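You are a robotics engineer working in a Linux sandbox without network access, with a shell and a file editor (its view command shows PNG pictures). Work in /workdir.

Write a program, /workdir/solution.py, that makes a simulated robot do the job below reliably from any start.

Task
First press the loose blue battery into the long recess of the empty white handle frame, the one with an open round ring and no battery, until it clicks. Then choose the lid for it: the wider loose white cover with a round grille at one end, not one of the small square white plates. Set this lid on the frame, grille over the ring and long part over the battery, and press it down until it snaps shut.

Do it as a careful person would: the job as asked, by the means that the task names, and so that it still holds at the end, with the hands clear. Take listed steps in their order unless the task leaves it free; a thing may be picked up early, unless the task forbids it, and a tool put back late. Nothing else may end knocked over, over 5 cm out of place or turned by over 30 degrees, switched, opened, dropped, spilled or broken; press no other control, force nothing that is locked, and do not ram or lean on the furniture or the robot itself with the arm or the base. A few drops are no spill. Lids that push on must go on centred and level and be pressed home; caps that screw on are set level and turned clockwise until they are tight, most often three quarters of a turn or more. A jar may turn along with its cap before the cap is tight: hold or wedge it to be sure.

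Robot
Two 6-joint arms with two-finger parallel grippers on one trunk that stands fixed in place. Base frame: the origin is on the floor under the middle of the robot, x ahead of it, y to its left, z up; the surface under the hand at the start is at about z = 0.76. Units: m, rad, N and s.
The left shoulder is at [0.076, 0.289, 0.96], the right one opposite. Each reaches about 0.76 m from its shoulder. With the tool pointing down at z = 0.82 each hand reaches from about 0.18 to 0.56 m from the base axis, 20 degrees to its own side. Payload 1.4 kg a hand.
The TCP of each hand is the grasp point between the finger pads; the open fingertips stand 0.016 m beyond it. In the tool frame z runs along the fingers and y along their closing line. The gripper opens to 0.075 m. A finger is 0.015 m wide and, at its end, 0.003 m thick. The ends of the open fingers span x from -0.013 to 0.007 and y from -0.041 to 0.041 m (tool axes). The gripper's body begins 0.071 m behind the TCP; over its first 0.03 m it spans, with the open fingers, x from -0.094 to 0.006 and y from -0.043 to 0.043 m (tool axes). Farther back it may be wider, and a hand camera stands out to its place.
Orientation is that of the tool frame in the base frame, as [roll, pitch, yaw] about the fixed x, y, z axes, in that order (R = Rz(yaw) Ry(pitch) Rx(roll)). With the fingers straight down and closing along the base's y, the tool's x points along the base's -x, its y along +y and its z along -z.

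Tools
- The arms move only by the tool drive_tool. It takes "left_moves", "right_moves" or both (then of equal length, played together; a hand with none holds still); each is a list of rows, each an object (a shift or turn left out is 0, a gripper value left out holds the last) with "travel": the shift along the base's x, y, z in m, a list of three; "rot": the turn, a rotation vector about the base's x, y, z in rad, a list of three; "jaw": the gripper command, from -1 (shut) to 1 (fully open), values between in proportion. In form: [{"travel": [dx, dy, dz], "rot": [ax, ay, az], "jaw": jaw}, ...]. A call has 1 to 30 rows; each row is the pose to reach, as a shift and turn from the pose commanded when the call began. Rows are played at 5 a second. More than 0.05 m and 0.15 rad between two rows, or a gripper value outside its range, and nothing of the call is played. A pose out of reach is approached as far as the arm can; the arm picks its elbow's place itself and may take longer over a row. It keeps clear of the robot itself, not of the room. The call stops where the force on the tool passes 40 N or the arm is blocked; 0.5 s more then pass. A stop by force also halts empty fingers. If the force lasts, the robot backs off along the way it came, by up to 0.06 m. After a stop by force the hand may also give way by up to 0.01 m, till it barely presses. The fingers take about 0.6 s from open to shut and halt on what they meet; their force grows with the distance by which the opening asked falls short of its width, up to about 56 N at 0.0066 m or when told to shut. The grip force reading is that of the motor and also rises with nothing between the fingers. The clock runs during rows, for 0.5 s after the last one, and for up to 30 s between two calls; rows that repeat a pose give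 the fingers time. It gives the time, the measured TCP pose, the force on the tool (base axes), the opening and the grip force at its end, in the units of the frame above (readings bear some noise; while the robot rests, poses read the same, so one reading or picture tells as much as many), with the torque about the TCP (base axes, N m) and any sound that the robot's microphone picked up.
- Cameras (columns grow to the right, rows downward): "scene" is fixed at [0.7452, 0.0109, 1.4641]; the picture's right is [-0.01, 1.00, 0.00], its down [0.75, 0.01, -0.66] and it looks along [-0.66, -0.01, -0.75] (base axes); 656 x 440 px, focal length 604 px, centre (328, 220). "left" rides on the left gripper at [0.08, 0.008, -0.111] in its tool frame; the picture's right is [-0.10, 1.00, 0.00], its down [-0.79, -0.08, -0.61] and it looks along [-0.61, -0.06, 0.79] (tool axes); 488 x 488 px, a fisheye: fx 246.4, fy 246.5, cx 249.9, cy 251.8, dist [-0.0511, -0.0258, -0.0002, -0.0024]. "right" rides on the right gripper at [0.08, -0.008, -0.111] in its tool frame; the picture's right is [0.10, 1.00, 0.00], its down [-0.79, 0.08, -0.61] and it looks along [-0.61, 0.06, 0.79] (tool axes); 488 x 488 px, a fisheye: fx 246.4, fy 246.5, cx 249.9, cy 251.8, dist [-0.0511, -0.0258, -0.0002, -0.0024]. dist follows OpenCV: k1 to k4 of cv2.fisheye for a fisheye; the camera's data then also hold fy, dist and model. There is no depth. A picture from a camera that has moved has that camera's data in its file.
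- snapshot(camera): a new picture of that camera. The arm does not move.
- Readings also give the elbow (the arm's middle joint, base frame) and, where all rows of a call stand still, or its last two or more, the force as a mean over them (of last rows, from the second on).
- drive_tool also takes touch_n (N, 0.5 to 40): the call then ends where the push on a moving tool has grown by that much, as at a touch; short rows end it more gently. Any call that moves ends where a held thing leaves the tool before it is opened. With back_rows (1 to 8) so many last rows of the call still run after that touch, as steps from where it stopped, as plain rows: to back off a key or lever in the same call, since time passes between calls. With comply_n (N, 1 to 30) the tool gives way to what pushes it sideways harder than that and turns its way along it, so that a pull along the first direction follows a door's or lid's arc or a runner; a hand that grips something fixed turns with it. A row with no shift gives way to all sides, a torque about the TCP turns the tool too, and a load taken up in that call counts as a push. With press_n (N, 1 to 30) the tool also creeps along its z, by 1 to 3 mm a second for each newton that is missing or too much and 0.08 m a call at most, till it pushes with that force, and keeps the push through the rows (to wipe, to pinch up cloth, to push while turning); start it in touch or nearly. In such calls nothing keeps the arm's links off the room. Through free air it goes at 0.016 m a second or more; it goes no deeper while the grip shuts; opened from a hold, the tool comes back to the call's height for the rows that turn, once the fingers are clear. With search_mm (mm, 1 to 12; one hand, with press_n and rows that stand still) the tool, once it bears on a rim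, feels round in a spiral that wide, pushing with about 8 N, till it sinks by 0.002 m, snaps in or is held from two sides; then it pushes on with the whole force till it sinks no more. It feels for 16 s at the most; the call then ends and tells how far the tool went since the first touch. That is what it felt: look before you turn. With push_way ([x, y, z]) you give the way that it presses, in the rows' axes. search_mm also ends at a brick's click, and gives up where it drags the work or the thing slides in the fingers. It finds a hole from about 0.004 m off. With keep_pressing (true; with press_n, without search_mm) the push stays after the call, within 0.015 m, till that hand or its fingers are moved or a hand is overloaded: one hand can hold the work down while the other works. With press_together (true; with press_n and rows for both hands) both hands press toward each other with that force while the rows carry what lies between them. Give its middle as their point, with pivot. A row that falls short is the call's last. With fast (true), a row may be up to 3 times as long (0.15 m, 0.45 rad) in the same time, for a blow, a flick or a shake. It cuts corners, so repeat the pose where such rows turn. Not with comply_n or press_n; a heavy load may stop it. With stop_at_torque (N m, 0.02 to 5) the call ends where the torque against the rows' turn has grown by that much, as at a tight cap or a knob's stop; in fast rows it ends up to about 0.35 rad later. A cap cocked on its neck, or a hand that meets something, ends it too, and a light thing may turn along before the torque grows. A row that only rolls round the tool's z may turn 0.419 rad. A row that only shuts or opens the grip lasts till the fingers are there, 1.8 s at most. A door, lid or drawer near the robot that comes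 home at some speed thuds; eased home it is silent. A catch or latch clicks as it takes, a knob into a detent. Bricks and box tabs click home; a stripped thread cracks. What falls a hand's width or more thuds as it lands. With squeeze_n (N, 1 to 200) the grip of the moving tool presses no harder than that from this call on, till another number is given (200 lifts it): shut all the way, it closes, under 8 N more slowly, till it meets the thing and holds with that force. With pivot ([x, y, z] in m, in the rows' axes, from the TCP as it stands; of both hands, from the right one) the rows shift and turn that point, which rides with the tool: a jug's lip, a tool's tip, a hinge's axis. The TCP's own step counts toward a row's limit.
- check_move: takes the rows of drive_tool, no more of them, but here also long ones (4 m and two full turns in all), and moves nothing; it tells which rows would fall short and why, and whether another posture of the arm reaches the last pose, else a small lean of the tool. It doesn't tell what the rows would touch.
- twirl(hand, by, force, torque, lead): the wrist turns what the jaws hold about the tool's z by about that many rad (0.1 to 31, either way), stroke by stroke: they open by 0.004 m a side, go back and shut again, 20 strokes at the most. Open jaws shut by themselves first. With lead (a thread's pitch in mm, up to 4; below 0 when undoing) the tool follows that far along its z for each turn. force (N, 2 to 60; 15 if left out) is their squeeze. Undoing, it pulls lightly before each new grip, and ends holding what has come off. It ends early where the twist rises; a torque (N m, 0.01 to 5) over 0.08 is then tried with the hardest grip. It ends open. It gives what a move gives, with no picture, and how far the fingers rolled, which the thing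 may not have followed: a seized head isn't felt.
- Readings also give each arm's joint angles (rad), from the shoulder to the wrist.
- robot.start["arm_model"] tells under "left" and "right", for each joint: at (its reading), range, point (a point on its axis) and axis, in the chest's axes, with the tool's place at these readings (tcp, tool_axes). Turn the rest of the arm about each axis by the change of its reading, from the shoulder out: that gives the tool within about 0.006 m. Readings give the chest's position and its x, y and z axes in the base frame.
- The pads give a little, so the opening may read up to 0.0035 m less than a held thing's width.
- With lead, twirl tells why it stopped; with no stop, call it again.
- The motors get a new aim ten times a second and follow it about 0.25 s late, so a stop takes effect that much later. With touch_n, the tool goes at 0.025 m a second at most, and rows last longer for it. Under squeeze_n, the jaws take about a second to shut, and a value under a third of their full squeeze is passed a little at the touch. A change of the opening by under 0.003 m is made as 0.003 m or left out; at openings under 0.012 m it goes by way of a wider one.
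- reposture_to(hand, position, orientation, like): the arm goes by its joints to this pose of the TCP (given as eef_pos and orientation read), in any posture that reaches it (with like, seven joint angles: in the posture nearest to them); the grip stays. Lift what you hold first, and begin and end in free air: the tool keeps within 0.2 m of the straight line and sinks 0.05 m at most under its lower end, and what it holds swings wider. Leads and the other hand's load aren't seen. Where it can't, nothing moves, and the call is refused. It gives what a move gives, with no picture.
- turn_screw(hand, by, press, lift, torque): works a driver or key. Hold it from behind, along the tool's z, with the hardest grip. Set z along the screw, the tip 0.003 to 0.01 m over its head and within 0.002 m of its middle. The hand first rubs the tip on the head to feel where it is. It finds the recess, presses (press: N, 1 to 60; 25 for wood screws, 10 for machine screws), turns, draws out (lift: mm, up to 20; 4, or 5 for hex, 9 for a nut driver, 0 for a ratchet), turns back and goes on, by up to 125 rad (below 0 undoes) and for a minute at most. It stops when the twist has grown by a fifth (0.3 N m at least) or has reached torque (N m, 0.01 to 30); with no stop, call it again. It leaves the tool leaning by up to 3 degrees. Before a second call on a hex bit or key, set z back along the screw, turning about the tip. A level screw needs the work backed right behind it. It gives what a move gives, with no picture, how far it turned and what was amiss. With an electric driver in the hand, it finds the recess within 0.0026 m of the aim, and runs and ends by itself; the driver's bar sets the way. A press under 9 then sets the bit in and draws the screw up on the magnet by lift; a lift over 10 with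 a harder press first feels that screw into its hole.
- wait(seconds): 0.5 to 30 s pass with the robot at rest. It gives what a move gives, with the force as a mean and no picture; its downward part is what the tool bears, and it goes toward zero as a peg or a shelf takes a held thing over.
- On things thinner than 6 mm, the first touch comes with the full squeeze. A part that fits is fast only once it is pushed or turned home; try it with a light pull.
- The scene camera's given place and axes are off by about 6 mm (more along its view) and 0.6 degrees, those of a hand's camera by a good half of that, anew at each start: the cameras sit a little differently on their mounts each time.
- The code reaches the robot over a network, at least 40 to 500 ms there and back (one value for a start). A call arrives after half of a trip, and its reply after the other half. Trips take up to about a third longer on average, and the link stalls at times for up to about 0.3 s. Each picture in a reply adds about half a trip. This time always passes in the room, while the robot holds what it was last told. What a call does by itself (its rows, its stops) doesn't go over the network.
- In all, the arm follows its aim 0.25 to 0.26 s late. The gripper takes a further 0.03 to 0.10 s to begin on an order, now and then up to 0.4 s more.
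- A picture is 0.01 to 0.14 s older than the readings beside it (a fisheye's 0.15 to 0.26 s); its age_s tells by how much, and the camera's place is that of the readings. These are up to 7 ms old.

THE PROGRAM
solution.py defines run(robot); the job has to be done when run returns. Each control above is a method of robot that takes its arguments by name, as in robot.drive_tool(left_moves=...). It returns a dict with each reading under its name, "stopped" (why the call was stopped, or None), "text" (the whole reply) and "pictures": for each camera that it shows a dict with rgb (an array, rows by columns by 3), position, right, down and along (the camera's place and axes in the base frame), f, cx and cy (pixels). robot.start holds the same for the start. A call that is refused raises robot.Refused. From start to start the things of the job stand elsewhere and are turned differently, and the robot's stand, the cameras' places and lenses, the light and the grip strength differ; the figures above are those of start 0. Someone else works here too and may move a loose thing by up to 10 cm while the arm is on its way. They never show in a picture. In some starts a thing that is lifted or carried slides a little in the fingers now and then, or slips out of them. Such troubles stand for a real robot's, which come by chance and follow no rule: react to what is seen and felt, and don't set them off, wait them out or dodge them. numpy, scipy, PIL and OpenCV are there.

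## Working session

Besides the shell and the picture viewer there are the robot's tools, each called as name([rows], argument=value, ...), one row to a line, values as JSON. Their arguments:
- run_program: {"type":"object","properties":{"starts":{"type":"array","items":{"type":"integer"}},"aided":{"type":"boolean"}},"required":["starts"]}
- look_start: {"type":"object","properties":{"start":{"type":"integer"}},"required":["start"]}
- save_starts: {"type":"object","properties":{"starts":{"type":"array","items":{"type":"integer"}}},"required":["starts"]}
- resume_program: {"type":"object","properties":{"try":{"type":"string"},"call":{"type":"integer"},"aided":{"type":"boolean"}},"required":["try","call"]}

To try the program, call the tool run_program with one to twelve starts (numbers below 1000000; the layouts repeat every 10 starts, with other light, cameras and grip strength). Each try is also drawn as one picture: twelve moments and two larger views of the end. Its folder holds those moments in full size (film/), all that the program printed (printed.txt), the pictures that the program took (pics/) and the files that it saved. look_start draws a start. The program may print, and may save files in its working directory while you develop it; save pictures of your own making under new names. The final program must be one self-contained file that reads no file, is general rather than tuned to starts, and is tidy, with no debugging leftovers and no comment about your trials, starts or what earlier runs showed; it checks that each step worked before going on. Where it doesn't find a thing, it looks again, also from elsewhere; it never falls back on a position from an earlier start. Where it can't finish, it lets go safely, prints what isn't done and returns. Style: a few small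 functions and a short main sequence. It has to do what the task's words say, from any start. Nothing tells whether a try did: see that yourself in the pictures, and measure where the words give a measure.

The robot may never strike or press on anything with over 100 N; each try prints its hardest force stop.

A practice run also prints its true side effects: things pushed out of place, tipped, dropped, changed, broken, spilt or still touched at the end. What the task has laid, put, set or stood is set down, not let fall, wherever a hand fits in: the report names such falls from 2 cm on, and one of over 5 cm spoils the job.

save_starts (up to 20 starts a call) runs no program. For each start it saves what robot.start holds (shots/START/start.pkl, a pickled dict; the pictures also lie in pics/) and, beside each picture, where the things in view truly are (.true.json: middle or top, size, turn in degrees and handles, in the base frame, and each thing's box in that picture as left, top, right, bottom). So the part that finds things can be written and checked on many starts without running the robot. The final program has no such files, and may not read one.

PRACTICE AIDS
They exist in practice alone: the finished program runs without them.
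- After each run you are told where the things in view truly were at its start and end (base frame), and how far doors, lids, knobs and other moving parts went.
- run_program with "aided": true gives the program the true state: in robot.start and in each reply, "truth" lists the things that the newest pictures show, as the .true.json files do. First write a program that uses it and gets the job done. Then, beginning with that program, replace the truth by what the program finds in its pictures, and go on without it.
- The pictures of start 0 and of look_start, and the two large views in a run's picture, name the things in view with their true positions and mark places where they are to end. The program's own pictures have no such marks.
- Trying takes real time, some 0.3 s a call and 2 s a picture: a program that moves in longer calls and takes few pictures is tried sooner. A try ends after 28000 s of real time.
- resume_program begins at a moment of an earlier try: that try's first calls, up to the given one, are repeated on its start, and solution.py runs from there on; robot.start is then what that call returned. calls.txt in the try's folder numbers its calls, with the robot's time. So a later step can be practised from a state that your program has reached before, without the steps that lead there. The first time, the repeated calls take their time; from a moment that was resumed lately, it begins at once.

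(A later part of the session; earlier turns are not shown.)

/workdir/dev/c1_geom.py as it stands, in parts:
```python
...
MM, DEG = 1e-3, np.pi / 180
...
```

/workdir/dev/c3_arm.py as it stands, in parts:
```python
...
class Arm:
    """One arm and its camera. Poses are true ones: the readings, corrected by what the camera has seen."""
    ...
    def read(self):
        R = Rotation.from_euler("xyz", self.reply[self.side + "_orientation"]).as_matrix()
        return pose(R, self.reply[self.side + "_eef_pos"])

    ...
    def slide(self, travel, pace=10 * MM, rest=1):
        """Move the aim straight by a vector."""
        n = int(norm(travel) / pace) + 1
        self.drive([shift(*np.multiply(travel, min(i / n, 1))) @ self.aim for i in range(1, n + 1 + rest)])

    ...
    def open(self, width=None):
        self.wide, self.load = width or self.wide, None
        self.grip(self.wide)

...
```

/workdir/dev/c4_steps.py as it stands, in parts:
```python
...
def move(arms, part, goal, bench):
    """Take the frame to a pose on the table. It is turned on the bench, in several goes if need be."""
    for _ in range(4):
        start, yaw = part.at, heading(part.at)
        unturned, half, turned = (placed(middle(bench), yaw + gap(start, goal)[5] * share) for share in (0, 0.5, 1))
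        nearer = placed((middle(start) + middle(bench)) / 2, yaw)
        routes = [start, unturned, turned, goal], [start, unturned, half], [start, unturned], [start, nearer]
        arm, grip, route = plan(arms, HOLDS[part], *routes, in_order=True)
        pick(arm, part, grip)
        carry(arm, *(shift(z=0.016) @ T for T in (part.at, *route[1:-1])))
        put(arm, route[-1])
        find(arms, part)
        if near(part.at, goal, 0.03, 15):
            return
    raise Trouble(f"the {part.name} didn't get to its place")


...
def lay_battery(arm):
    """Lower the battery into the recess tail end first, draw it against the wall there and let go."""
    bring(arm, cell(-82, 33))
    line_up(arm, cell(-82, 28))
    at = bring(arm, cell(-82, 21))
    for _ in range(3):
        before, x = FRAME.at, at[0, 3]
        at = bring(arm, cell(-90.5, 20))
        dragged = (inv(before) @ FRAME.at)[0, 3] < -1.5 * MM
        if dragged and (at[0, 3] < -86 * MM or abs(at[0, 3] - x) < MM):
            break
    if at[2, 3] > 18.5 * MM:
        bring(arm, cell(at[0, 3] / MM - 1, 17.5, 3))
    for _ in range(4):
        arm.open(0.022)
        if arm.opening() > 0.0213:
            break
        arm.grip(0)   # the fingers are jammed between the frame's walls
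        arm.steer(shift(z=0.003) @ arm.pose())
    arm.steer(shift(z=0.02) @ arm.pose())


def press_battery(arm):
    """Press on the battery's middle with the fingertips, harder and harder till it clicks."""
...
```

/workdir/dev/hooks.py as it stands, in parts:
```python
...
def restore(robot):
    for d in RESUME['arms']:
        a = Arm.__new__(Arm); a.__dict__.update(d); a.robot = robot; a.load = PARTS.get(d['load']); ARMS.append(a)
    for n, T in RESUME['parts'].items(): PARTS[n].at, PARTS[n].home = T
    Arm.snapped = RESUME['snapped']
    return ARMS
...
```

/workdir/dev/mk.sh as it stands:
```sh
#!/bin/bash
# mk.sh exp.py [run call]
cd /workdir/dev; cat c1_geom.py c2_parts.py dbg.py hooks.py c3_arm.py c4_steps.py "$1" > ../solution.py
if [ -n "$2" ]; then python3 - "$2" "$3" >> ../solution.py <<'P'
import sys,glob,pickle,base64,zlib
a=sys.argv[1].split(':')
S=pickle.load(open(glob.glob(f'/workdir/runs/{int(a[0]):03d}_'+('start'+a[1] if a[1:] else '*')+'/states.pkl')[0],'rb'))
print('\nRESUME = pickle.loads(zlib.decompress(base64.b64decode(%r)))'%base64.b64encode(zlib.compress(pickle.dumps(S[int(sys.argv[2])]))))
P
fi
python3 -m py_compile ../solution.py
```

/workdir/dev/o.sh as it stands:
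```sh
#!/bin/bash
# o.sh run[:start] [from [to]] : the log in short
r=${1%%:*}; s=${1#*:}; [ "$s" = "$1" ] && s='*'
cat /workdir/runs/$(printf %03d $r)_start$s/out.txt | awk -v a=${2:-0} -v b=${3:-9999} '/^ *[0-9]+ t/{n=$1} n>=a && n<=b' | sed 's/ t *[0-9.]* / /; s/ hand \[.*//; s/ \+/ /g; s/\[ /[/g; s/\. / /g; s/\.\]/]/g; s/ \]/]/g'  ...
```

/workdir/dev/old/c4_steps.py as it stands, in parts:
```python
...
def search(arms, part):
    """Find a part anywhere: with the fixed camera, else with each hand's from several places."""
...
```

View /workdir/pics/w0.png

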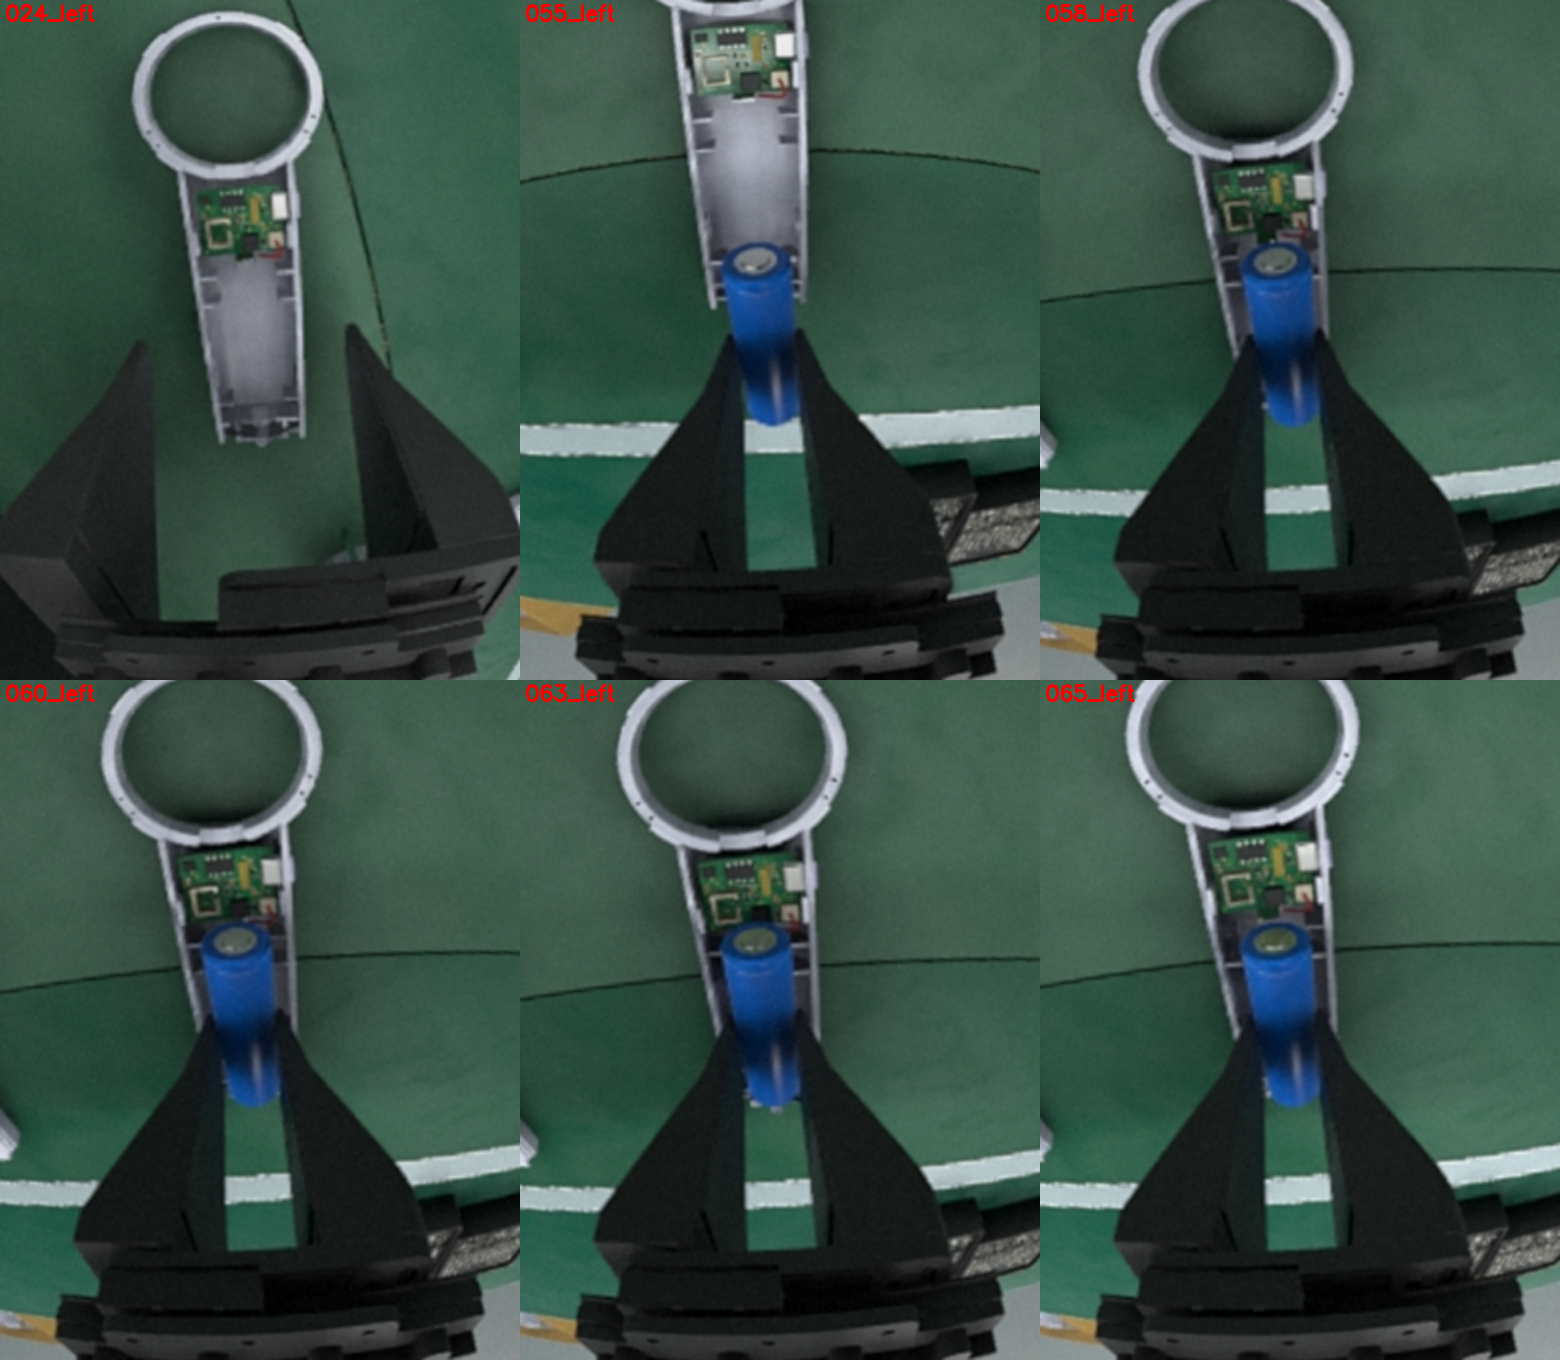

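```bash
cd /workdir; cat > dev/t38.py <<'E'
import glob,re,sys
import numpy as np
out=[]
for d in sorted(glob.glob('runs/0[6-7][0-9]_start*')):
    try: L=open(d+'/out.txt').read().split('\n')
    except: continue
    last=None; seq=[]
    for l in L:
        if re.match(r' *\d+ t',l):
            m=re.search(r'b\[(.*?)\]',l); w=float(re.search(r' w(\d+\.\d)',l).group(1))
            if 20.5<w<23 and seq: print(d[5:],' | '.join(seq)); break
            last=(np.array(m.group(1).split(),float), re.search(r'off\[(.*?)\]',l).group(1).split()[2]) if m and 15<w<18.5 else None
        elif 'rel [' in l and last is not None:
            r=np.array(re.search(r'rel \[(.*?)mm',l).group(1).split(),float)
            if last[0][2]<24: seq.append('%.1f %.1f z%.1f(%d) o%s'%(r[0],r[1],r[2],last[0][2],last[1]))
E
python3 dev/t38.py
```

```text
060_start18 -80.6 1.2 z21.9(21) o-3. | -86.5 -0.0 z19.7(19) o3. | -86.4 -0.2 z20.0(19) o-1.
060_start22 -80.6 0.5 z21.7(21) o4. | -85.7 -0.3 z19.3(19) o3. | -85.5 -0.5 z19.6(20) o1. | -85.8 -0.3 z19.7(19) o-3.
060_start23 -80.6 -1.7 z20.1(21) o3. | -84.3 0.4 z21.7(21) o-3. | -86.6 -0.4 z19.2(19) o3. | -86.7 -0.3 z19.3(19) o-2.
060_start31 -81.8 -0.9 z19.4(22) o6. | -86.3 -1.3 z20.4(22) o4. | -88.2 -0.5 z20.8(21) o4. | -88.0 -0.6 z19.9(20) o4. | -87.8 -0.9 z19.9(20) o-1.
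060_start36 -82.2 -0.5 z19.7(22) o4. | -88.2 0.3 z21.8(21) o4. | -87.4 0.4 z18.3(18) o-4.
060_start37 -82.1 -0.2 z19.3(22) o5. | -85.8 0.7 z20.7(21) o3. | -88.1 -0.3 z20.8(21) o4. | -88.7 -0.4 z20.0(20) o4. | -87.9 -0.4 z18.6(19) o-2.
060_start39 -80.6 -0.7 z20.9(22) o5. | -86.5 -1.7 z19.6(20) o3. | -85.9 -0.5 z19.2(19) o-4. | -85.7 -0.3 z18.9(19) o-3.
060_start4 -82.2 -0.3 z22.8(21) o6. | -87.0 0.3 z21.9(20) o6. | -87.5 0.5 z19.6(19) o-3. | -87.4 0.3 z20.1(19) o-2.
064_start40 -81.7 0.3 z20.5(21) o7. | -84.0 -1.4 z22.9(21) o-2. | -87.3 -1.0 z20.5(19) o4. | -87.3 -1.0 z20.7(19) o5. | -87.2 -1.0 z20.7(19) o-0.
064_start41 -78.6 -0.2 z19.4(22) o4. | -88.2 0.9 z19.9(21) o3. | -88.5 -0.6 z19.0(20) o3. | -88.5 -0.5 z18.3(20) o-5.
064_start43 -80.3 -1.5 z21.9(22) o-4. | -87.8 0.4 z18.8(20) o3. | -87.3 -0.6 z18.4(19) o-6. | -87.6 0.2 z19.2(20) o-7. | -87.4 0.2 z18.2(19) o-3.
064_start44 -82.2 0.2 z19.8(21) o6. | -85.3 -0.8 z21.5(21) o-3. | -87.6 -2.3 z21.3(21) o4. | -87.4 -0.5 z17.2(19) o3.
064_start45 -79.6 -0.1 z21.8(21) o-3. | -85.4 -0.2 z19.2(19) o3. | -85.8 -0.2 z18.8(19) o-4. | -85.8 -0.1 z18.9(20) o-3. | -85.7 -0.0 z19.5(19) o-3.
064_start46 -80.8 -1.1 z21.8(22) o5. | -86.1 -1.3 z19.6(19) o3. | -85.9 -0.9 z20.1(19) o-2.
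064_start47 -81.4 -0.6 z22.5(21) o7. | -87.2 -0.7 z21.6(21) o6. | -87.4 -0.5 z20.0(19) o4. | -87.4 -0.6 z20.1(19) o-1.
065_start41 -80.2 -1.0 z19.2(22) o4. | -88.3 0.5 z19.6(21) o3. | -88.4 0.0 z21.2(22) o1. | -87.8 -1.0 z19.2(20) o3. | -87.1 -0.3 z18.5(19) o-2.
065_start48 -79.7 -1.0 z21.1(21) o6. | -86.3 -0.9 z19.5(19) o3. | -86.3 -0.7 z19.8(19) o-2.
065_start49 -82.3 -0.6 z21.6(21) o6. | -85.1 0.9 z21.2(20) o5. | -86.1 -0.6 z20.6(19) o4. | -86.2 -0.5 z20.3(19) o-1.
065_start50 -81.6 -0.9 z21.9(22) o7. | -86.5 -0.7 z19.7(19) o3. | -86.3 -0.6 z20.2(19) o3. | -86.4 -0.4 z19.9(19) o-1.
065_start51 -80.9 -1.0 z20.9(22) o-5. | -87.9 -0.3 z20.5(21) o3. | -88.0 -0.1 z20.2(21) o4. | -87.6 -1.9 z20.0(20) o2. | -86.9 -1.7 z19.1(19) o-1.
067_start42 -82.0 0.1 z21.8(21) o6. | -86.1 -1.2 z20.9(19) o4. | -85.9 -0.5 z20.3(19) o-1.
067_start48 -82.8 -1.2 z21.1(21) o6. | -87.5 0.5 z21.2(21) o5. | -87.1 -0.1 z18.6(19) o-2.
067_start53 -88.4 0.4 z19.1(21) o2. | -87.2 0.4 z17.3(19) o-4.
067_start54 -82.5 -0.7 z21.1(21) o3. | -87.7 -1.2 z19.5(20) o3. | -87.8 -1.5 z19.2(19) o3. | -87.8 -0.8 z19.2(19) o2. | -87.1 -0.7 z19.2(19) o-2.
067_start55 -81.0 -1.0 z22.3(23) o6. | -86.5 -0.5 z21.8(21) o5. | -87.8 0.8 z21.0(21) o5. | -87.2 0.1 z19.7(19) o-2.
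068_start56 -81.8 -2.0 z21.8(21) o6. | -86.6 0.7 z20.8(19) o5. | -86.5 0.1 z20.5(19) o-1.
068_start57 -80.6 -0.7 z21.4(22) o5. | -85.8 0.1 z21.4(21) o5. | -85.8 -0.0 z21.0(21) o-2. | -87.0 -0.9 z21.8(21) o-3. | -87.1 -0.8 z22.6(22) o1.
068_start58 -81.3 -1.3 z21.1(22) o5. | -87.5 -2.8 z20.2(20) o3. | -87.6 -0.7 z19.3(19) o2. | -86.7 -0.3 z19.5(19) o-2.
068_start59 -80.8 -1.2 z21.6(21) o6. | -86.5 -1.0 z19.9(19) o4. | -86.2 -1.0 z20.1(19) o4. | -86.2 -0.9 z19.7(20) o4. | -86.2 -0.9 z20.4(19) o-3.
068_start60 -81.4 -0.1 z22.3(21) o6. | -87.4 0.3 z21.4(20) o5. | -87.4 0.2 z21.3(20) o4. | -87.5 0.1 z21.4(20) o-0. | -87.4 -0.1 z22.3(21) o1.
070_start61 -82.8 -0.0 z20.0(22) o6. | -87.7 0.6 z22.4(22) o-3. | -88.4 -0.5 z20.6(20) o4. | -88.4 -0.5 z20.9(20) o4. | -88.3 -0.3 z20.6(20) o0.
070_start62 -77.9 -3.1 z21.9(22) o-3. | -81.3 -1.4 z20.6(21) o7. | -86.1 -0.7 z18.7(19) o3. | -85.8 -0.6 z19.0(19) o-3.
070_start63 -81.8 0.1 z20.7(21) o0. | -86.5 0.2 z20.2(20) o3. | -85.6 0.2 z19.1(19) o-2.
070_start64 -80.8 -1.1 z21.6(22) o5. | -86.5 0.0 z21.5(21) o5. | -87.7 -0.3 z20.7(20) o4. | -87.0 -0.4 z19.9(19) o-3. | -87.1 -0.2 z19.4(19) o-1.
072_start65 -80.9 -0.2 z20.6(22) o6. | -87.3 -1.0 z20.5(21) o4. | -87.2 -1.3 z21.1(22) o-0.
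072_start66 -82.0 -0.8 z21.1(21) o4. | -86.5 1.1 z19.2(20) o4. | -86.0 0.3 z18.8(19) o-3.
072_start67 -81.5 -1.1 z19.9(21) o6. | -85.1 -0.5 z21.4(21) o4. | -86.9 -0.9 z21.0(21) o5. | -87.0 -1.0 z21.1(21) o-2. | -87.0 -1.5 z21.7(22) o1.
072_start68 -82.0 -1.7 z19.8(22) o3. | -88.1 0.0 z20.4(21) o3. | -87.6 -0.5 z18.0(19) o-3.
072_start69 -81.3 -0.5 z22.2(20) o5. | -86.1 -0.4 z20.7(19) o5. | -86.0 -0.4 z20.5(19) o-1.
072_start70 -82.1 -1.1 z20.2(23) o4. | -88.0 -0.1 z20.1(21) o3. | -88.5 -0.1 z19.1(20) o-1. | -88.5 -0.2 z18.9(20) o-2.
072_start71 -80.3 -0.5 z21.7(21) o4. | -87.8 -0.2 z20.4(20) o4. | -87.2 -0.5 z19.6(19) o-1.
072_start72 -81.3 -0.3 z22.1(22) o7. | -86.8 -1.8 z20.1(20) o4. | -86.1 -0.6 z19.8(20) o4. | -86.2 -0.6 z19.7(20) o5. | -86.3 -0.5 z19.8(19) o-3.
072_start73 -78.1 0.9 z21.1(22) o3. | -85.9 0.1 z18.2(19) o2. | -85.9 0.3 z17.9(19) o1.
072_start74 -80.5 -1.3 z19.9(22) o4. | -88.3 -1.4 z19.7(22) o4. | -88.2 -2.3 z18.1(20) o2. | -87.9 -1.8 z19.3(20) o2. | -87.1 -0.8 z18.0(19) o-3.
072_start75 -80.9 -0.1 z22.1(21) o5. | -85.3 -0.1 z21.1(19) o4. | -85.3 -0.1 z21.0(19) o6. | -85.3 -0.0 z20.9(20) o6. | -85.2 -0.1 z21.4(20) o-1.
072_start76 -86.9 0.1 z18.3(19) o2.
```

```bash
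cd /workdir; python3 - <<'E'
import re
p='dev/c4_steps.py'; s=open(p).read()
old=s[s.index("    if at[2, 3] > 18.5 * MM:\n"):s.index("    for _ in range(4):\n        arm.open(0.022)")]
s=s.replace(old,"""    settle(arm)


def settle(arm):
    for push in 0.011, 0.002:   # bed it down: if it drops even a little, it wedges
        arm.slide([0, 0, (arm.read() - arm.aim)[2, 3] - push], pace=4 * MM, rest=2)
""")
open(p,'w').write(s)
E
sed -n '/^def lay_battery/,/^def press_battery/p' dev/c4_steps.py
cat > dev/e3.py <<'E'


def main(robot):
    arms = restore(robot); arm = [a for a in arms if a.load][0]
    arm.reply = {**arm.reply}
    settle(arm)
    press_battery(arm)
    print('SNAP', Arm.snapped)
E
grep -n "" runs/072_start65/calls.txt | sed -n 48,56p | cut -c1-150; bash dev/mk.sh e3.py 72:65 51
```

```text
def lay_battery(arm):
    """Lower the battery into the recess tail end first, draw it against the wall there and let go."""
    bring(arm, cell(-82, 33))
    line_up(arm, cell(-82, 28))
    at = bring(arm, cell(-82, 21))
    for _ in range(3):
        before, x = FRAME.at, at[0, 3]
        at = bring(arm, cell(-90.5, 20))
        dragged = (inv(before) @ FRAME.at)[0, 3] < -1.5 * MM
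        if dragged and (at[0, 3] < -86 * MM or abs(at[0, 3] - x) < MM):
            break
    settle(arm)


def settle(arm):
    for push in 0.011, 0.002:   # bed it down: if it drops even a little, it wedges
        arm.slide([0, 0, (arm.read() - arm.aim)[2, 3] - push], pace=4 * MM, rest=2)
    for _ in range(4):
        arm.open(0.022)
        if arm.opening() > 0.0213:
            break
        arm.grip(0)   # the fingers are jammed between the frame's walls
        arm.steer(shift(z=0.003) @ arm.pose())
    arm.steer(shift(z=0.02) @ arm.pose())


def press_battery(arm):
48:48 96.6 s drive_tool
49:49 97.0 s snapshot
50:50 99.2 s drive_tool
51:51 99.6 s snapshot
52:52 101.8 s drive_tool
53:53 102.2 s snapshot
54:54 104.4 s drive_tool
55:55 106.9 s drive_tool
56:56 108.8 s drive_tool
```

resume_program(try="072_start65", call=51, aided=true)

```text
start 65: the program ran to its end; ended at 127 s after 16 calls; force stops 0; side effects: none; picture: runs/073_start65/film.png
truly, at the start (base frame, m): handle frame middle [0.332, 0.045, 0.771], turned -13.0 degrees; rear shell middle [0.387, -0.15, 0.779], turned 90.0 degrees; battery cell middle [0.335, 0.22, 0.769], turned 90.0 degrees; fan button middle [0.352, 0.055, 0.768], slid to -0.0 (shut 0.0, open 0.001); fan rotor middle [0.588, -0.372, 0.793], turned to 0.0 degrees (shut 0.0, open 360.0); motor housing middle [0.588, -0.372, 0.773], turned -135.0 degrees; screw tray middle [0.619, 0.078, 0.773], turned 94.0 degrees; screw tray middle [0.638, 0.165, 0.773], turned 96.0 degrees; vane wheel middle [0.438, 0.52, 0.783], turned to 0.0 degrees (shut 0.0, open 360.0)
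truly, at the end (base frame, m): handle frame middle [0.348, -0.012, 0.771], turned 91.0 degrees; battery cell middle [0.383, -0.011, 0.771], turned 91.0 degrees; rear shell middle [0.387, -0.15, 0.779], turned 90.0 degrees; screw tray middle [0.619, 0.078, 0.773], turned 94.0 degrees; screw tray middle [0.638, 0.165, 0.773], turned 96.0 degrees; fan rotor middle [0.588, -0.372, 0.793], turned to 0.0 degrees (shut 0.0, open 360.0); motor housing middle [0.588, -0.372, 0.773], turned -135.0 degrees; driver bit middle [0.623, 0.365, 0.778], turned to 0.0 degrees (shut 0.0, open 360.0); cooling plate middle [0.669, -0.401, 0.762], turned 82.0 degrees
truly, parts that move: fan button slides from 0 (shut) to 1 (open) mm: -0 at the start, -0 to -0 on the way, -0 at the end; fan rotor turns from 0 (shut) to 360 (open) degrees: 0 at the start, 0 to 0 on the way, 0 at the end; vane wheel turns from 0 (shut) to 360 (open) degrees: 0 at the start, 0 to 0 on the way, 0 at the end; driver bit turns from 0 (shut) to 360 (open) degrees: 0 at the start, 0 to 0 on the way, 0 at the end
SNAP True
```

```bash
cd /workdir; B=1 W=150 bash dev/o.sh 73; B=1 W=150 bash dev/o.sh 68:60 | grep -n -m1 -B12 " w2[12]\." | cut -c1-120
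```

```text
 52 l p[381 -17 799] off[-2 0 11] F[-5 3 3] w16.5 F[297 -13] -179 b[-86.5 -1.4 21] y-1 t5 z9
 53 l p[382 -18 799] off[-1 -1 1] F[-4 3 0] w16.5 F[297 -13] -179 b[-87.5 -0.4 20] y-1 t5 z9
 54 l p[382 -17 799] off[-1 -1 2] F[-4 3 0] w21.5 F[297 -13] -179 b[-86.5 -0.4 18] y0 t3 z7
 55 l p[381 -17 816] off[-2 2 -9] F[-0 -1 -2] w21.5 F[297 -13] -179 b[-86.5 -0.4 18] y0 t3 z7
 56 l p[382 -17 816] off[-2 2 -9] F[-1 -0 -2] w9.2 F[297 -13] -179 b[-86.5 -0.4 18] y0 t3 z7
 57 l p[383 -17 809] off[-2 1 4] F[-4 5 1] w9.2 F[297 -13] -179 b[-86.5 -0.4 18] y0 t3 z7
 see frame f0.93 #0 fix [0.1 -0.1 0.4 mm | -0.7 -0.4 -0.0 deg] moved [-0.2 -0.1] 0.0
 59 l p[384 -19 804] off[-1 0 -3] F[4 -4 -1] w9.2 F[297 -13] -179 b[-86.5 -0.4 18] y0 t3 z7
 see frame f0.91 #1 fix [-0.0 0.0 0.3 mm | 0.3 0.0 -0.0 deg] moved [-0.1 -0.4] 0.1
 61 l p[382 -19 802] off[2 -2 13] F[-0 0 3] w9.2 F[297 -13] -179 b[-86.5 -0.4 18] y0 t3 z7
 62 l p[382 -20 801] off[1 -2 18] F[-1 1 6] w9.2 F[297 -13] -179 b[-86.5 -0.4 17] y0 t3 z7
 63 l p[382 -20 797] off[1 -3 19] F[-1 1 5] w9.2 F[297 -13] -179 b[-86.5 -0.4 13] y0 t5 z2
 64 l p[383 -19 795] off[2 -2 23] F[-1 1 8] w9.2 ['heard: snap'] F[297 -13] -179 b[-86.5 -0.4 11] y0 t3 z2
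 65 l p[383 -19 795] off[2 -2 31] F[-1 1 11] w9.2 F[297 -13] -179 b[-86.5 -0.4 11] y0 t3 z1
 66 l p[381 -17 829] off[-2 2 -6] F[5 -5 -1] w9.2 F[297 -13] -179 b[-86.5 -0.4 11] y0 t3 z2
SNAP True
70- 64 l p[387 0 796] off[-2 -1 5] F[-5 4 1] w16.6 F[300 9] 179 b[-86.5 0.4 20] y-1 t6 z8
71- see frame b0.98 f0.94 #17 fix [0.0 -0.0 -0.6 mm | -0.0 -0.1 0.0 deg] moved [0.4 0.7] 0.1
72- rel [-87.4 0.3 21.4 mm | -0.0 -5.2 -0.2 deg]
73- 66 l p[388 0 797] off[-3 -2 4] F[-2 1 1] w16.6 F[300 9] 179 b[-86.5 0.4 20] y-1 t6 z8
74- see frame b1.00 f0.93 #18 fix [0.0 -0.0 0.1 mm | -0.0 -0.1 -0.0 deg] moved [0.3 0.1] -0.0
75- rel [-87.4 0.2 21.3 mm | -0.1 -5.3 -0.1 deg]
76- 68 l p[388 -0 797] off[-4 -1 -0] F[4 -3 0] w16.6 F[300 9] 179 b[-86.5 0.4 20] y-1 t6 z8
77- see frame b1.00 f0.94 #19 fix [0.0 0.0 0.1 mm | 0.2 -0.2 0.0 deg] moved [0.7 -0.1] -0.1
78- rel [-87.5 0.1 21.4 mm | 0.2 -5.2 0.0 deg]
79- 70 l p[386 -1 798] off[-3 0 1] F[5 -3 1] w16.6 F[300 9] 179 b[-86.5 0.4 21] y0 t5 z10
80- see frame b1.00 f0.95 #20 fix [-0.0 -0.0 0.6 mm | -0.2 0.2 0.0 deg] moved [-1.6 -1.3] -0.3
81- rel [-87.4 -0.1 22.3 mm | 0.2 -3.3 0.4 deg]
82: 72 l p[388 -1 796] off[-1 1 -1] F[3 -2 1] w21.8 F[299 9] 179 b[-86.5 0.4 19] y0 t10 z4
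```

```bash
cd /workdir; bash dev/mk.sh e3.py 72:67 104
```

```text
(no output)
```

resume_program(try="072_start67", call=104, aided=true)

```text
start 67: the program ran to its end; ended at 190 s after 1 calls; force stops 0; side effects: cell s1 is still touched; picture: runs/074_start67/film.png
truly, at the start (base frame, m): handle frame middle [0.261, -0.029, 0.771], turned -165.0 degrees; rear shell middle [0.387, -0.25, 0.779], turned 90.0 degrees; battery cell middle [0.335, 0.12, 0.769], turned 90.0 degrees; screw tray middle [0.619, -0.022, 0.773], turned 94.0 degrees; screw tray middle [0.638, 0.065, 0.773], turned 96.0 degrees; driver bit middle [0.623, 0.265, 0.778], turned to 0.0 degrees (shut 0.0, open 360.0); vane wheel middle [0.438, 0.42, 0.783], turned to 0.0 degrees (shut 0.0, open 360.0); fan rotor middle [0.588, -0.472, 0.793], turned to 0.0 degrees (shut 0.0, open 360.0); motor housing middle [0.588, -0.472, 0.773], turned -135.0 degrees
truly, at the end (base frame, m): handle frame middle [0.349, 0.012, 0.771], turned 91.0 degrees; battery cell middle [0.384, 0.015, 0.782], turned 92.0 degrees; rear shell middle [0.387, -0.25, 0.779], turned 90.0 degrees; screw tray middle [0.619, -0.022, 0.773], turned 94.0 degrees; screw tray middle [0.638, 0.065, 0.773], turned 96.0 degrees; motor plug middle [0.535, -0.429, 0.763], turned -130.0 degrees; driver bit middle [0.623, 0.265, 0.778], turned to 0.0 degrees (shut 0.0, open 360.0); motor lead middle [0.555, -0.442, 0.775]; fan rotor middle [0.588, -0.472, 0.793], turned to 0.0 degrees (shut 0.0, open 360.0); motor housing middle [0.588, -0.472, 0.773], turned -135.0 degrees; fan rotor middle [0.745, -0.173, 0.793], turned to 0.0 degrees (shut 0.0, open 360.0); motor housing middle [0.745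, -0.173, 0.773], turned 142.0 degrees; vane wheel middle [0.438, 0.42, 0.783], turned to 0.0 degrees (shut 0.0, open 360.0); driver lever middle [0.719, 0.297, 0.802], turned to -0.0 degrees (shut 0.0, open 7.0); electric screwdriver middle [0.728, 0.3, 0.778], turned 109.0 degrees
truly, parts that move: driver bit turns from 0 (shut) to 360 (open) degrees: 0 at the start, 0 to 0 on the way, 0 at the end; vane wheel turns from 0 (shut) to 360 (open) degrees: 0 at the start, 0 to 0 on the way, 0 at the end; fan rotor turns from 0 (shut) to 360 (open) degrees: 0 at the start, 0 to 0 on the way, 0 at the end; fan rotor turns from 0 (shut) to 360 (open) degrees: 0 at the start, 0 to 0 on the way, 0 at the end; fan rotor turns from 0 (shut) to 360 (open) degrees: 0 at the start, 0 to 0 on the way, 0 at the end; driver lever turns from 0 (shut) to 7 (open) degrees: -0 at the start, -0 to -0 on the way, -0 at the end
Traceback (most recent call last):
  File "solution.py", line 418, in dev_run
    try: main(robot)
         ~~~~^^^^^^^
  File "solution.py", line 1081, in main
    arms = restore(robot); arm = [a for a in arms if a.load][0]
                                 ~~~~~~~~~~~~~~~~~~~~~~~~~~~^^^
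IndexError: list index out of range
Traceback (most recent call last):
IndexError: list index out of range
```

```bash
cd /workdir; B=1 W=150 bash dev/o.sh 74 | grep -v see; bash dev/mk.sh e3.py 68:60 71
```

```text
Traceback (most recent call last):
 File "solution.py", line 418, in dev_run
 try: main(robot)
 ~~~~^^^^^^^
 File "solution.py", line 1081, in main
 arms = restore(robot); arm = [a for a in arms if a.load][0]
 ~~~~~~~~~~~~~~~~~~~~~~~~~~~^^^
IndexError: list index out of range
```

resume_program(try="068_start60", call=71, aided=true)

```text
start 60: the program ran to its end; ended at 136 s after 1 calls; force stops 0; side effects: cell s1 is still touched; picture: runs/075_start60/film.png
truly, at the start (base frame, m): handle frame middle [0.338, -0.043, 0.771], turned -103.0 degrees; rear shell middle [0.387, -0.2, 0.779], turned 90.0 degrees; battery cell middle [0.335, 0.17, 0.769], turned 90.0 degrees; screw tray middle [0.619, 0.028, 0.773], turned 94.0 degrees; screw tray middle [0.638, 0.115, 0.773], turned 96.0 degrees
truly, at the end (base frame, m): handle frame middle [0.351, 0.008, 0.771], turned 89.0 degrees; battery cell middle [0.386, 0.007, 0.781], turned 89.0 degrees; rear shell middle [0.387, -0.2, 0.779], turned 90.0 degrees; screw tray middle [0.619, 0.028, 0.773], turned 94.0 degrees; screw tray middle [0.638, 0.115, 0.773], turned 96.0 degrees; motor lead middle [0.555, -0.392, 0.775]; fan rotor middle [0.588, -0.422, 0.793], turned to 0.0 degrees (shut 0.0, open 360.0); motor housing middle [0.588, -0.422, 0.773], turned -135.0 degrees; driver bit middle [0.623, 0.315, 0.778], turned to 0.0 degrees (shut 0.0, open 360.0); cooling plate middle [0.669, -0.451, 0.762], turned 82.0 degrees
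truly, parts that move: vane wheel turns from 0 (shut) to 360 (open) degrees: 0 at the start, 0 to 0 on the way, 0 at the end; fan rotor turns from 0 (shut) to 360 (open) degrees: 0 at the start, 0 to 0 on the way, 0 at the end; driver bit turns from 0 (shut) to 360 (open) degrees: 0 at the start, 0 to 0 on the way, 0 at the end
Traceback (most recent call last):
  File "solution.py", line 418, in dev_run
    try: main(robot)
         ~~~~^^^^^^^
  File "solution.py", line 1081, in main
    arms = restore(robot); arm = [a for a in arms if a.load][0]
                                 ~~~~~~~~~~~~~~~~~~~~~~~~~~~^^^
IndexError: list index out of range
Traceback (most recent call last):
IndexError: list index out of range
```

```bash
cd /workdir; B=1 W=150 bash dev/o.sh 75 | grep -v see
```

```text
Traceback (most recent call last):
 File "solution.py", line 418, in dev_run
 try: main(robot)
 ~~~~^^^^^^^
 File "solution.py", line 1081, in main
 arms = restore(robot); arm = [a for a in arms if a.load][0]
 ~~~~~~~~~~~~~~~~~~~~~~~~~~~^^^
IndexError: list index out of range
```

```bash
cd /workdir; sed -i 's/arm = \[a for a in arms if a.load\]\[0\]/arm = arms[0]/' dev/e3.py; bash dev/mk.sh e3.py 72:67 104
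```

```text
(no output)
```

resume_program(try="072_start67", call=104, aided=true)

```text
start 67: the program ran to its end; ended at 222 s after 23 calls; force stops 0; side effects: none; picture: runs/076_start67/film.png
truly, at the start (base frame, m): handle frame middle [0.261, -0.029, 0.771], turned -165.0 degrees; rear shell middle [0.387, -0.25, 0.779], turned 90.0 degrees; battery cell middle [0.335, 0.12, 0.769], turned 90.0 degrees; screw tray middle [0.619, -0.022, 0.773], turned 94.0 degrees; screw tray middle [0.638, 0.065, 0.773], turned 96.0 degrees; driver bit middle [0.623, 0.265, 0.778], turned to 0.0 degrees (shut 0.0, open 360.0); vane wheel middle [0.438, 0.42, 0.783], turned to 0.0 degrees (shut 0.0, open 360.0); fan rotor middle [0.588, -0.472, 0.793], turned to 0.0 degrees (shut 0.0, open 360.0); motor housing middle [0.588, -0.472, 0.773], turned -135.0 degrees
truly, at the end (base frame, m): handle frame middle [0.349, 0.013, 0.771], turned 92.0 degrees; battery cell middle [0.384, 0.014, 0.778], turned 92.0 degrees; rear shell middle [0.387, -0.25, 0.779], turned 90.0 degrees; screw tray middle [0.619, -0.022, 0.773], turned 94.0 degrees; screw tray middle [0.638, 0.065, 0.773], turned 96.0 degrees; motor plug middle [0.535, -0.429, 0.763], turned -130.0 degrees; driver bit middle [0.623, 0.265, 0.778], turned to 0.0 degrees (shut 0.0, open 360.0); motor lead middle [0.555, -0.442, 0.775]; fan rotor middle [0.588, -0.472, 0.793], turned to 0.0 degrees (shut 0.0, open 360.0); motor housing middle [0.588, -0.472, 0.773], turned -135.0 degrees; vane wheel middle [0.438, 0.42, 0.783], turned to 0.0 degrees (shut 0.0, open 360.0); fan rotor middle [0.745, -0.173, 0.793], turned to 0.0 degrees (shut 0.0, open 360.0); motor housing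 middle [0.745, -0.173, 0.773], turned 142.0 degrees; driver lever middle [0.719, 0.297, 0.802], turned to -0.0 degrees (shut 0.0, open 7.0); electric screwdriver middle [0.728, 0.3, 0.778], turned 109.0 degrees
truly, parts that move: driver bit turns from 0 (shut) to 360 (open) degrees: 0 at the start, 0 to 0 on the way, 0 at the end; vane wheel turns from 0 (shut) to 360 (open) degrees: 0 at the start, 0 to 0 on the way, 0 at the end; fan rotor turns from 0 (shut) to 360 (open) degrees: 0 at the start, 0 to 0 on the way, 0 at the end; fan rotor turns from 0 (shut) to 360 (open) degrees: 0 at the start, 0 to 0 on the way, 0 at the end; fan rotor turns from 0 (shut) to 360 (open) degrees: 0 at the start, 0 to 0 on the way, 0 at the end; driver lever turns from 0 (shut) to 7 (open) degrees: -0 at the start, -0 to -0 on the way, -0 at the end
SNAP False
```

```bash
cd /workdir; B=1 W=150 bash dev/o.sh 76 | grep -v see; bash dev/mk.sh e3.py 68:60 71
```

```text
105 l p[391 3 790] off[-3 1 10] F[6 -4 4] w16.9 F[298 11] -179 b[-86.5 -1.4 21] y1 t7 z9
106 l p[391 3 791] off[-3 1 2] F[1 0 2] w16.9 F[298 11] -179 b[-86.5 -1.4 21] y1 t7 z9
107 l p[392 1 791] off[-2 -1 3] F[-0 -0 1] w22.1 F[298 11] -178 b[-86.5 0.2 18] y-1 t10 z4
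108 l p[391 3 806] off[-3 4 -12] F[0 -1 -2] w21.9 F[298 11] -178 b[-86.5 0.2 18] y-1 t10 z4
109 l p[392 2 809] off[-2 2 -9] F[5 -4 -1] w9.9 F[298 11] -178 b[-86.5 0.2 18] y-1 t10 z4
110 l p[392 3 806] off[-0 1 1] F[-3 2 0] w9.9 F[298 11] -178 b[-86.5 0.2 18] y-1 t11 z3
112 l p[393 4 805] off[-2 1 -2] F[5 -3 1] w9.9 F[298 11] -178 b[-86.5 0.2 18] y-1 t14 z2
114 l p[393 4 802] off[1 -1 13] F[2 -2 6] w10.0 F[298 11] -178 b[-86.5 0.2 18] y-1 t15 z1
115 l p[393 4 802] off[1 -2 18] F[3 -3 7] w10.0 F[298 11] -178 b[-86.5 0.2 18] y-1 t15 z1
116 l p[393 4 802] off[1 -2 24] F[4 -2 10] w10.0 F[298 11] -178 b[-86.5 0.2 18] y-1 t15 z1
117 l p[393 3 801] off[1 -2 30] F[4 -2 13] w10.0 F[298 11] -178 b[-86.5 0.2 18] y-1 t15 z1
118 l p[392 3 801] off[0 -2 35] F[3 -2 14] w10.0 F[298 11] -178 b[-86.5 0.2 18] y-1 t16 z1
119 l p[392 3 800] off[-0 -2 41] F[3 -1 16] w10.0 F[298 11] -178 b[-86.5 0.2 18] y-1 t16 z1
120 l p[392 3 800] off[0 -2 46] F[3 0 18] w10.2 F[298 11] -178 b[-86.5 0.2 18] y-1 t16 z1
121 l p[392 3 799] off[0 -3 52] F[-1 2 21] w10.2 F[298 11] -178 b[-86.5 0.2 18] y-1 t17 z1
122 l p[392 3 799] off[-0 -3 57] F[-2 2 22] w10.2 F[298 11] -178 b[-86.5 0.2 18] y0 t17 z1
123 l p[392 3 798] off[-0 -3 63] F[0 4 24] w10.2 F[298 11] -178 b[-86.5 0.2 18] y0 t17 z1
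124 l p[392 3 798] off[-0 -3 69] F[-2 5 26] w10.2 F[298 11] -178 b[-86.5 0.2 17] y0 t17 z0
125 l p[392 3 798] off[-0 -3 76] F[-1 4 29] w10.3 F[298 11] -178 b[-86.5 0.2 17] y0 t18 z0
126 l p[390 6 826] off[-2 3 -12] F[1 -1 -2] w9.9 F[298 11] -178 b[-86.5 0.2 18] y0 t18 z1
SNAP False
```

resume_program(try="068_start60", call=71, aided=true)

```text
start 60: the program ran to its end; ended at 174 s after 23 calls; force stops 0; side effects: none; picture: runs/077_start60/film.png
truly, at the start (base frame, m): handle frame middle [0.338, -0.043, 0.771], turned -103.0 degrees; rear shell middle [0.387, -0.2, 0.779], turned 90.0 degrees; battery cell middle [0.335, 0.17, 0.769], turned 90.0 degrees; screw tray middle [0.619, 0.028, 0.773], turned 94.0 degrees; screw tray middle [0.638, 0.115, 0.773], turned 96.0 degrees
truly, at the end (base frame, m): handle frame middle [0.35, 0.008, 0.771], turned 89.0 degrees; battery cell middle [0.385, 0.007, 0.778], turned 89.0 degrees; rear shell middle [0.387, -0.2, 0.779], turned 90.0 degrees; screw tray middle [0.619, 0.028, 0.773], turned 94.0 degrees; screw tray middle [0.638, 0.115, 0.773], turned 96.0 degrees; motor lead middle [0.555, -0.392, 0.775]; fan rotor middle [0.588, -0.422, 0.793], turned to 0.0 degrees (shut 0.0, open 360.0); motor housing middle [0.588, -0.422, 0.773], turned -135.0 degrees; driver bit middle [0.623, 0.315, 0.778], turned to 0.0 degrees (shut 0.0, open 360.0); cooling plate middle [0.669, -0.451, 0.762], turned 82.0 degrees
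truly, parts that move: fan rotor turns from 0 (shut) to 360 (open) degrees: 0 at the start, 0 to 0 on the way, 0 at the end; driver bit turns from 0 (shut) to 360 (open) degrees: 0 at the start, 0 to 0 on the way, 0 at the end
SNAP False
```

```bash
cd /workdir; B=1 W=150 bash dev/o.sh 77 | grep -v see
```

```text
 72 l p[386 -2 797] off[-3 -0 11] F[4 -2 5] w16.6 F[300 9] 179 b[-86.5 0.4 21] y0 t5 z9
 73 l p[386 -1 798] off[-3 0 2] F[3 -1 2] w16.6 F[300 9] 179 b[-86.5 0.4 21] y0 t5 z10
 74 l p[389 -1 795] off[0 0 -0] F[1 -0 1] w21.8 F[299 9] 179 b[-86.5 0.4 19] y0 t10 z4
 75 l p[388 -0 812] off[-3 3 -10] F[0 0 -2] w21.8 F[299 9] 179 b[-86.5 0.4 19] y0 t10 z4
 76 l p[389 -1 813] off[-2 2 -9] F[2 -2 -3] w9.6 F[299 9] 179 b[-86.5 0.4 19] y0 t10 z4
 77 l p[388 -2 809] off[3 -0 6] F[1 -1 1] w9.6 F[299 9] 179 b[-86.5 0.4 19] y0 t10 z4
 79 l p[388 -3 805] off[4 -2 8] F[1 2 2] w9.6 F[299 9] 179 b[-86.5 0.4 18] y0 t11 z3
 81 l p[388 -3 804] off[4 -2 14] F[4 -2 5] w9.6 F[299 9] 179 b[-86.5 0.4 17] y0 t12 z2
 82 l p[388 -3 804] off[4 -2 20] F[4 -3 8] w9.6 F[299 9] 179 b[-86.5 0.4 17] y0 t12 z2
 83 l p[388 -3 803] off[4 -2 25] F[4 -3 10] w9.6 F[299 9] 179 b[-86.5 0.4 17] y0 t12 z2
 84 l p[388 -3 802] off[4 -2 31] F[4 -4 12] w9.6 F[299 9] 179 b[-86.5 0.4 17] y0 t12 z2
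 85 l p[388 -3 802] off[4 -2 36] F[4 -2 14] w9.6 F[299 9] 179 b[-86.5 0.4 17] y0 t12 z2
 86 l p[388 -3 802] off[4 -2 42] F[3 -2 17] w9.6 F[299 9] 179 b[-86.5 0.4 17] y0 t12 z2
 87 l p[388 -3 801] off[4 -2 48] F[2 -1 18] w9.6 F[299 9] 179 b[-86.5 0.4 17] y0 t12 z2
 88 l p[388 -3 801] off[4 -2 53] F[2 -1 21] w9.6 F[299 9] 179 b[-86.5 0.4 17] y0 t12 z1
 89 l p[388 -3 800] off[4 -2 59] F[1 1 22] w10.0 F[299 9] 179 b[-86.5 0.4 17] y0 t13 z1
 90 l p[388 -4 800] off[4 -2 64] F[-2 4 25] w9.6 F[299 9] 179 b[-86.5 0.4 17] y0 t13 z1
 91 l p[388 -3 799] off[4 -2 70] F[-3 5 26] w10.0 F[299 9] 179 b[-86.5 0.4 17] y0 t13 z1
 92 l p[388 -4 799] off[4 -2 77] F[-6 6 28] w10.0 F[299 9] 179 b[-86.5 0.4 17] y0 t13 z1
 93 l p[385 1 828] off[-3 4 -10] F[2 1 -2] w9.6 F[299 9] 179 b[-86.5 0.4 18] y0 t13 z1
SNAP False
```

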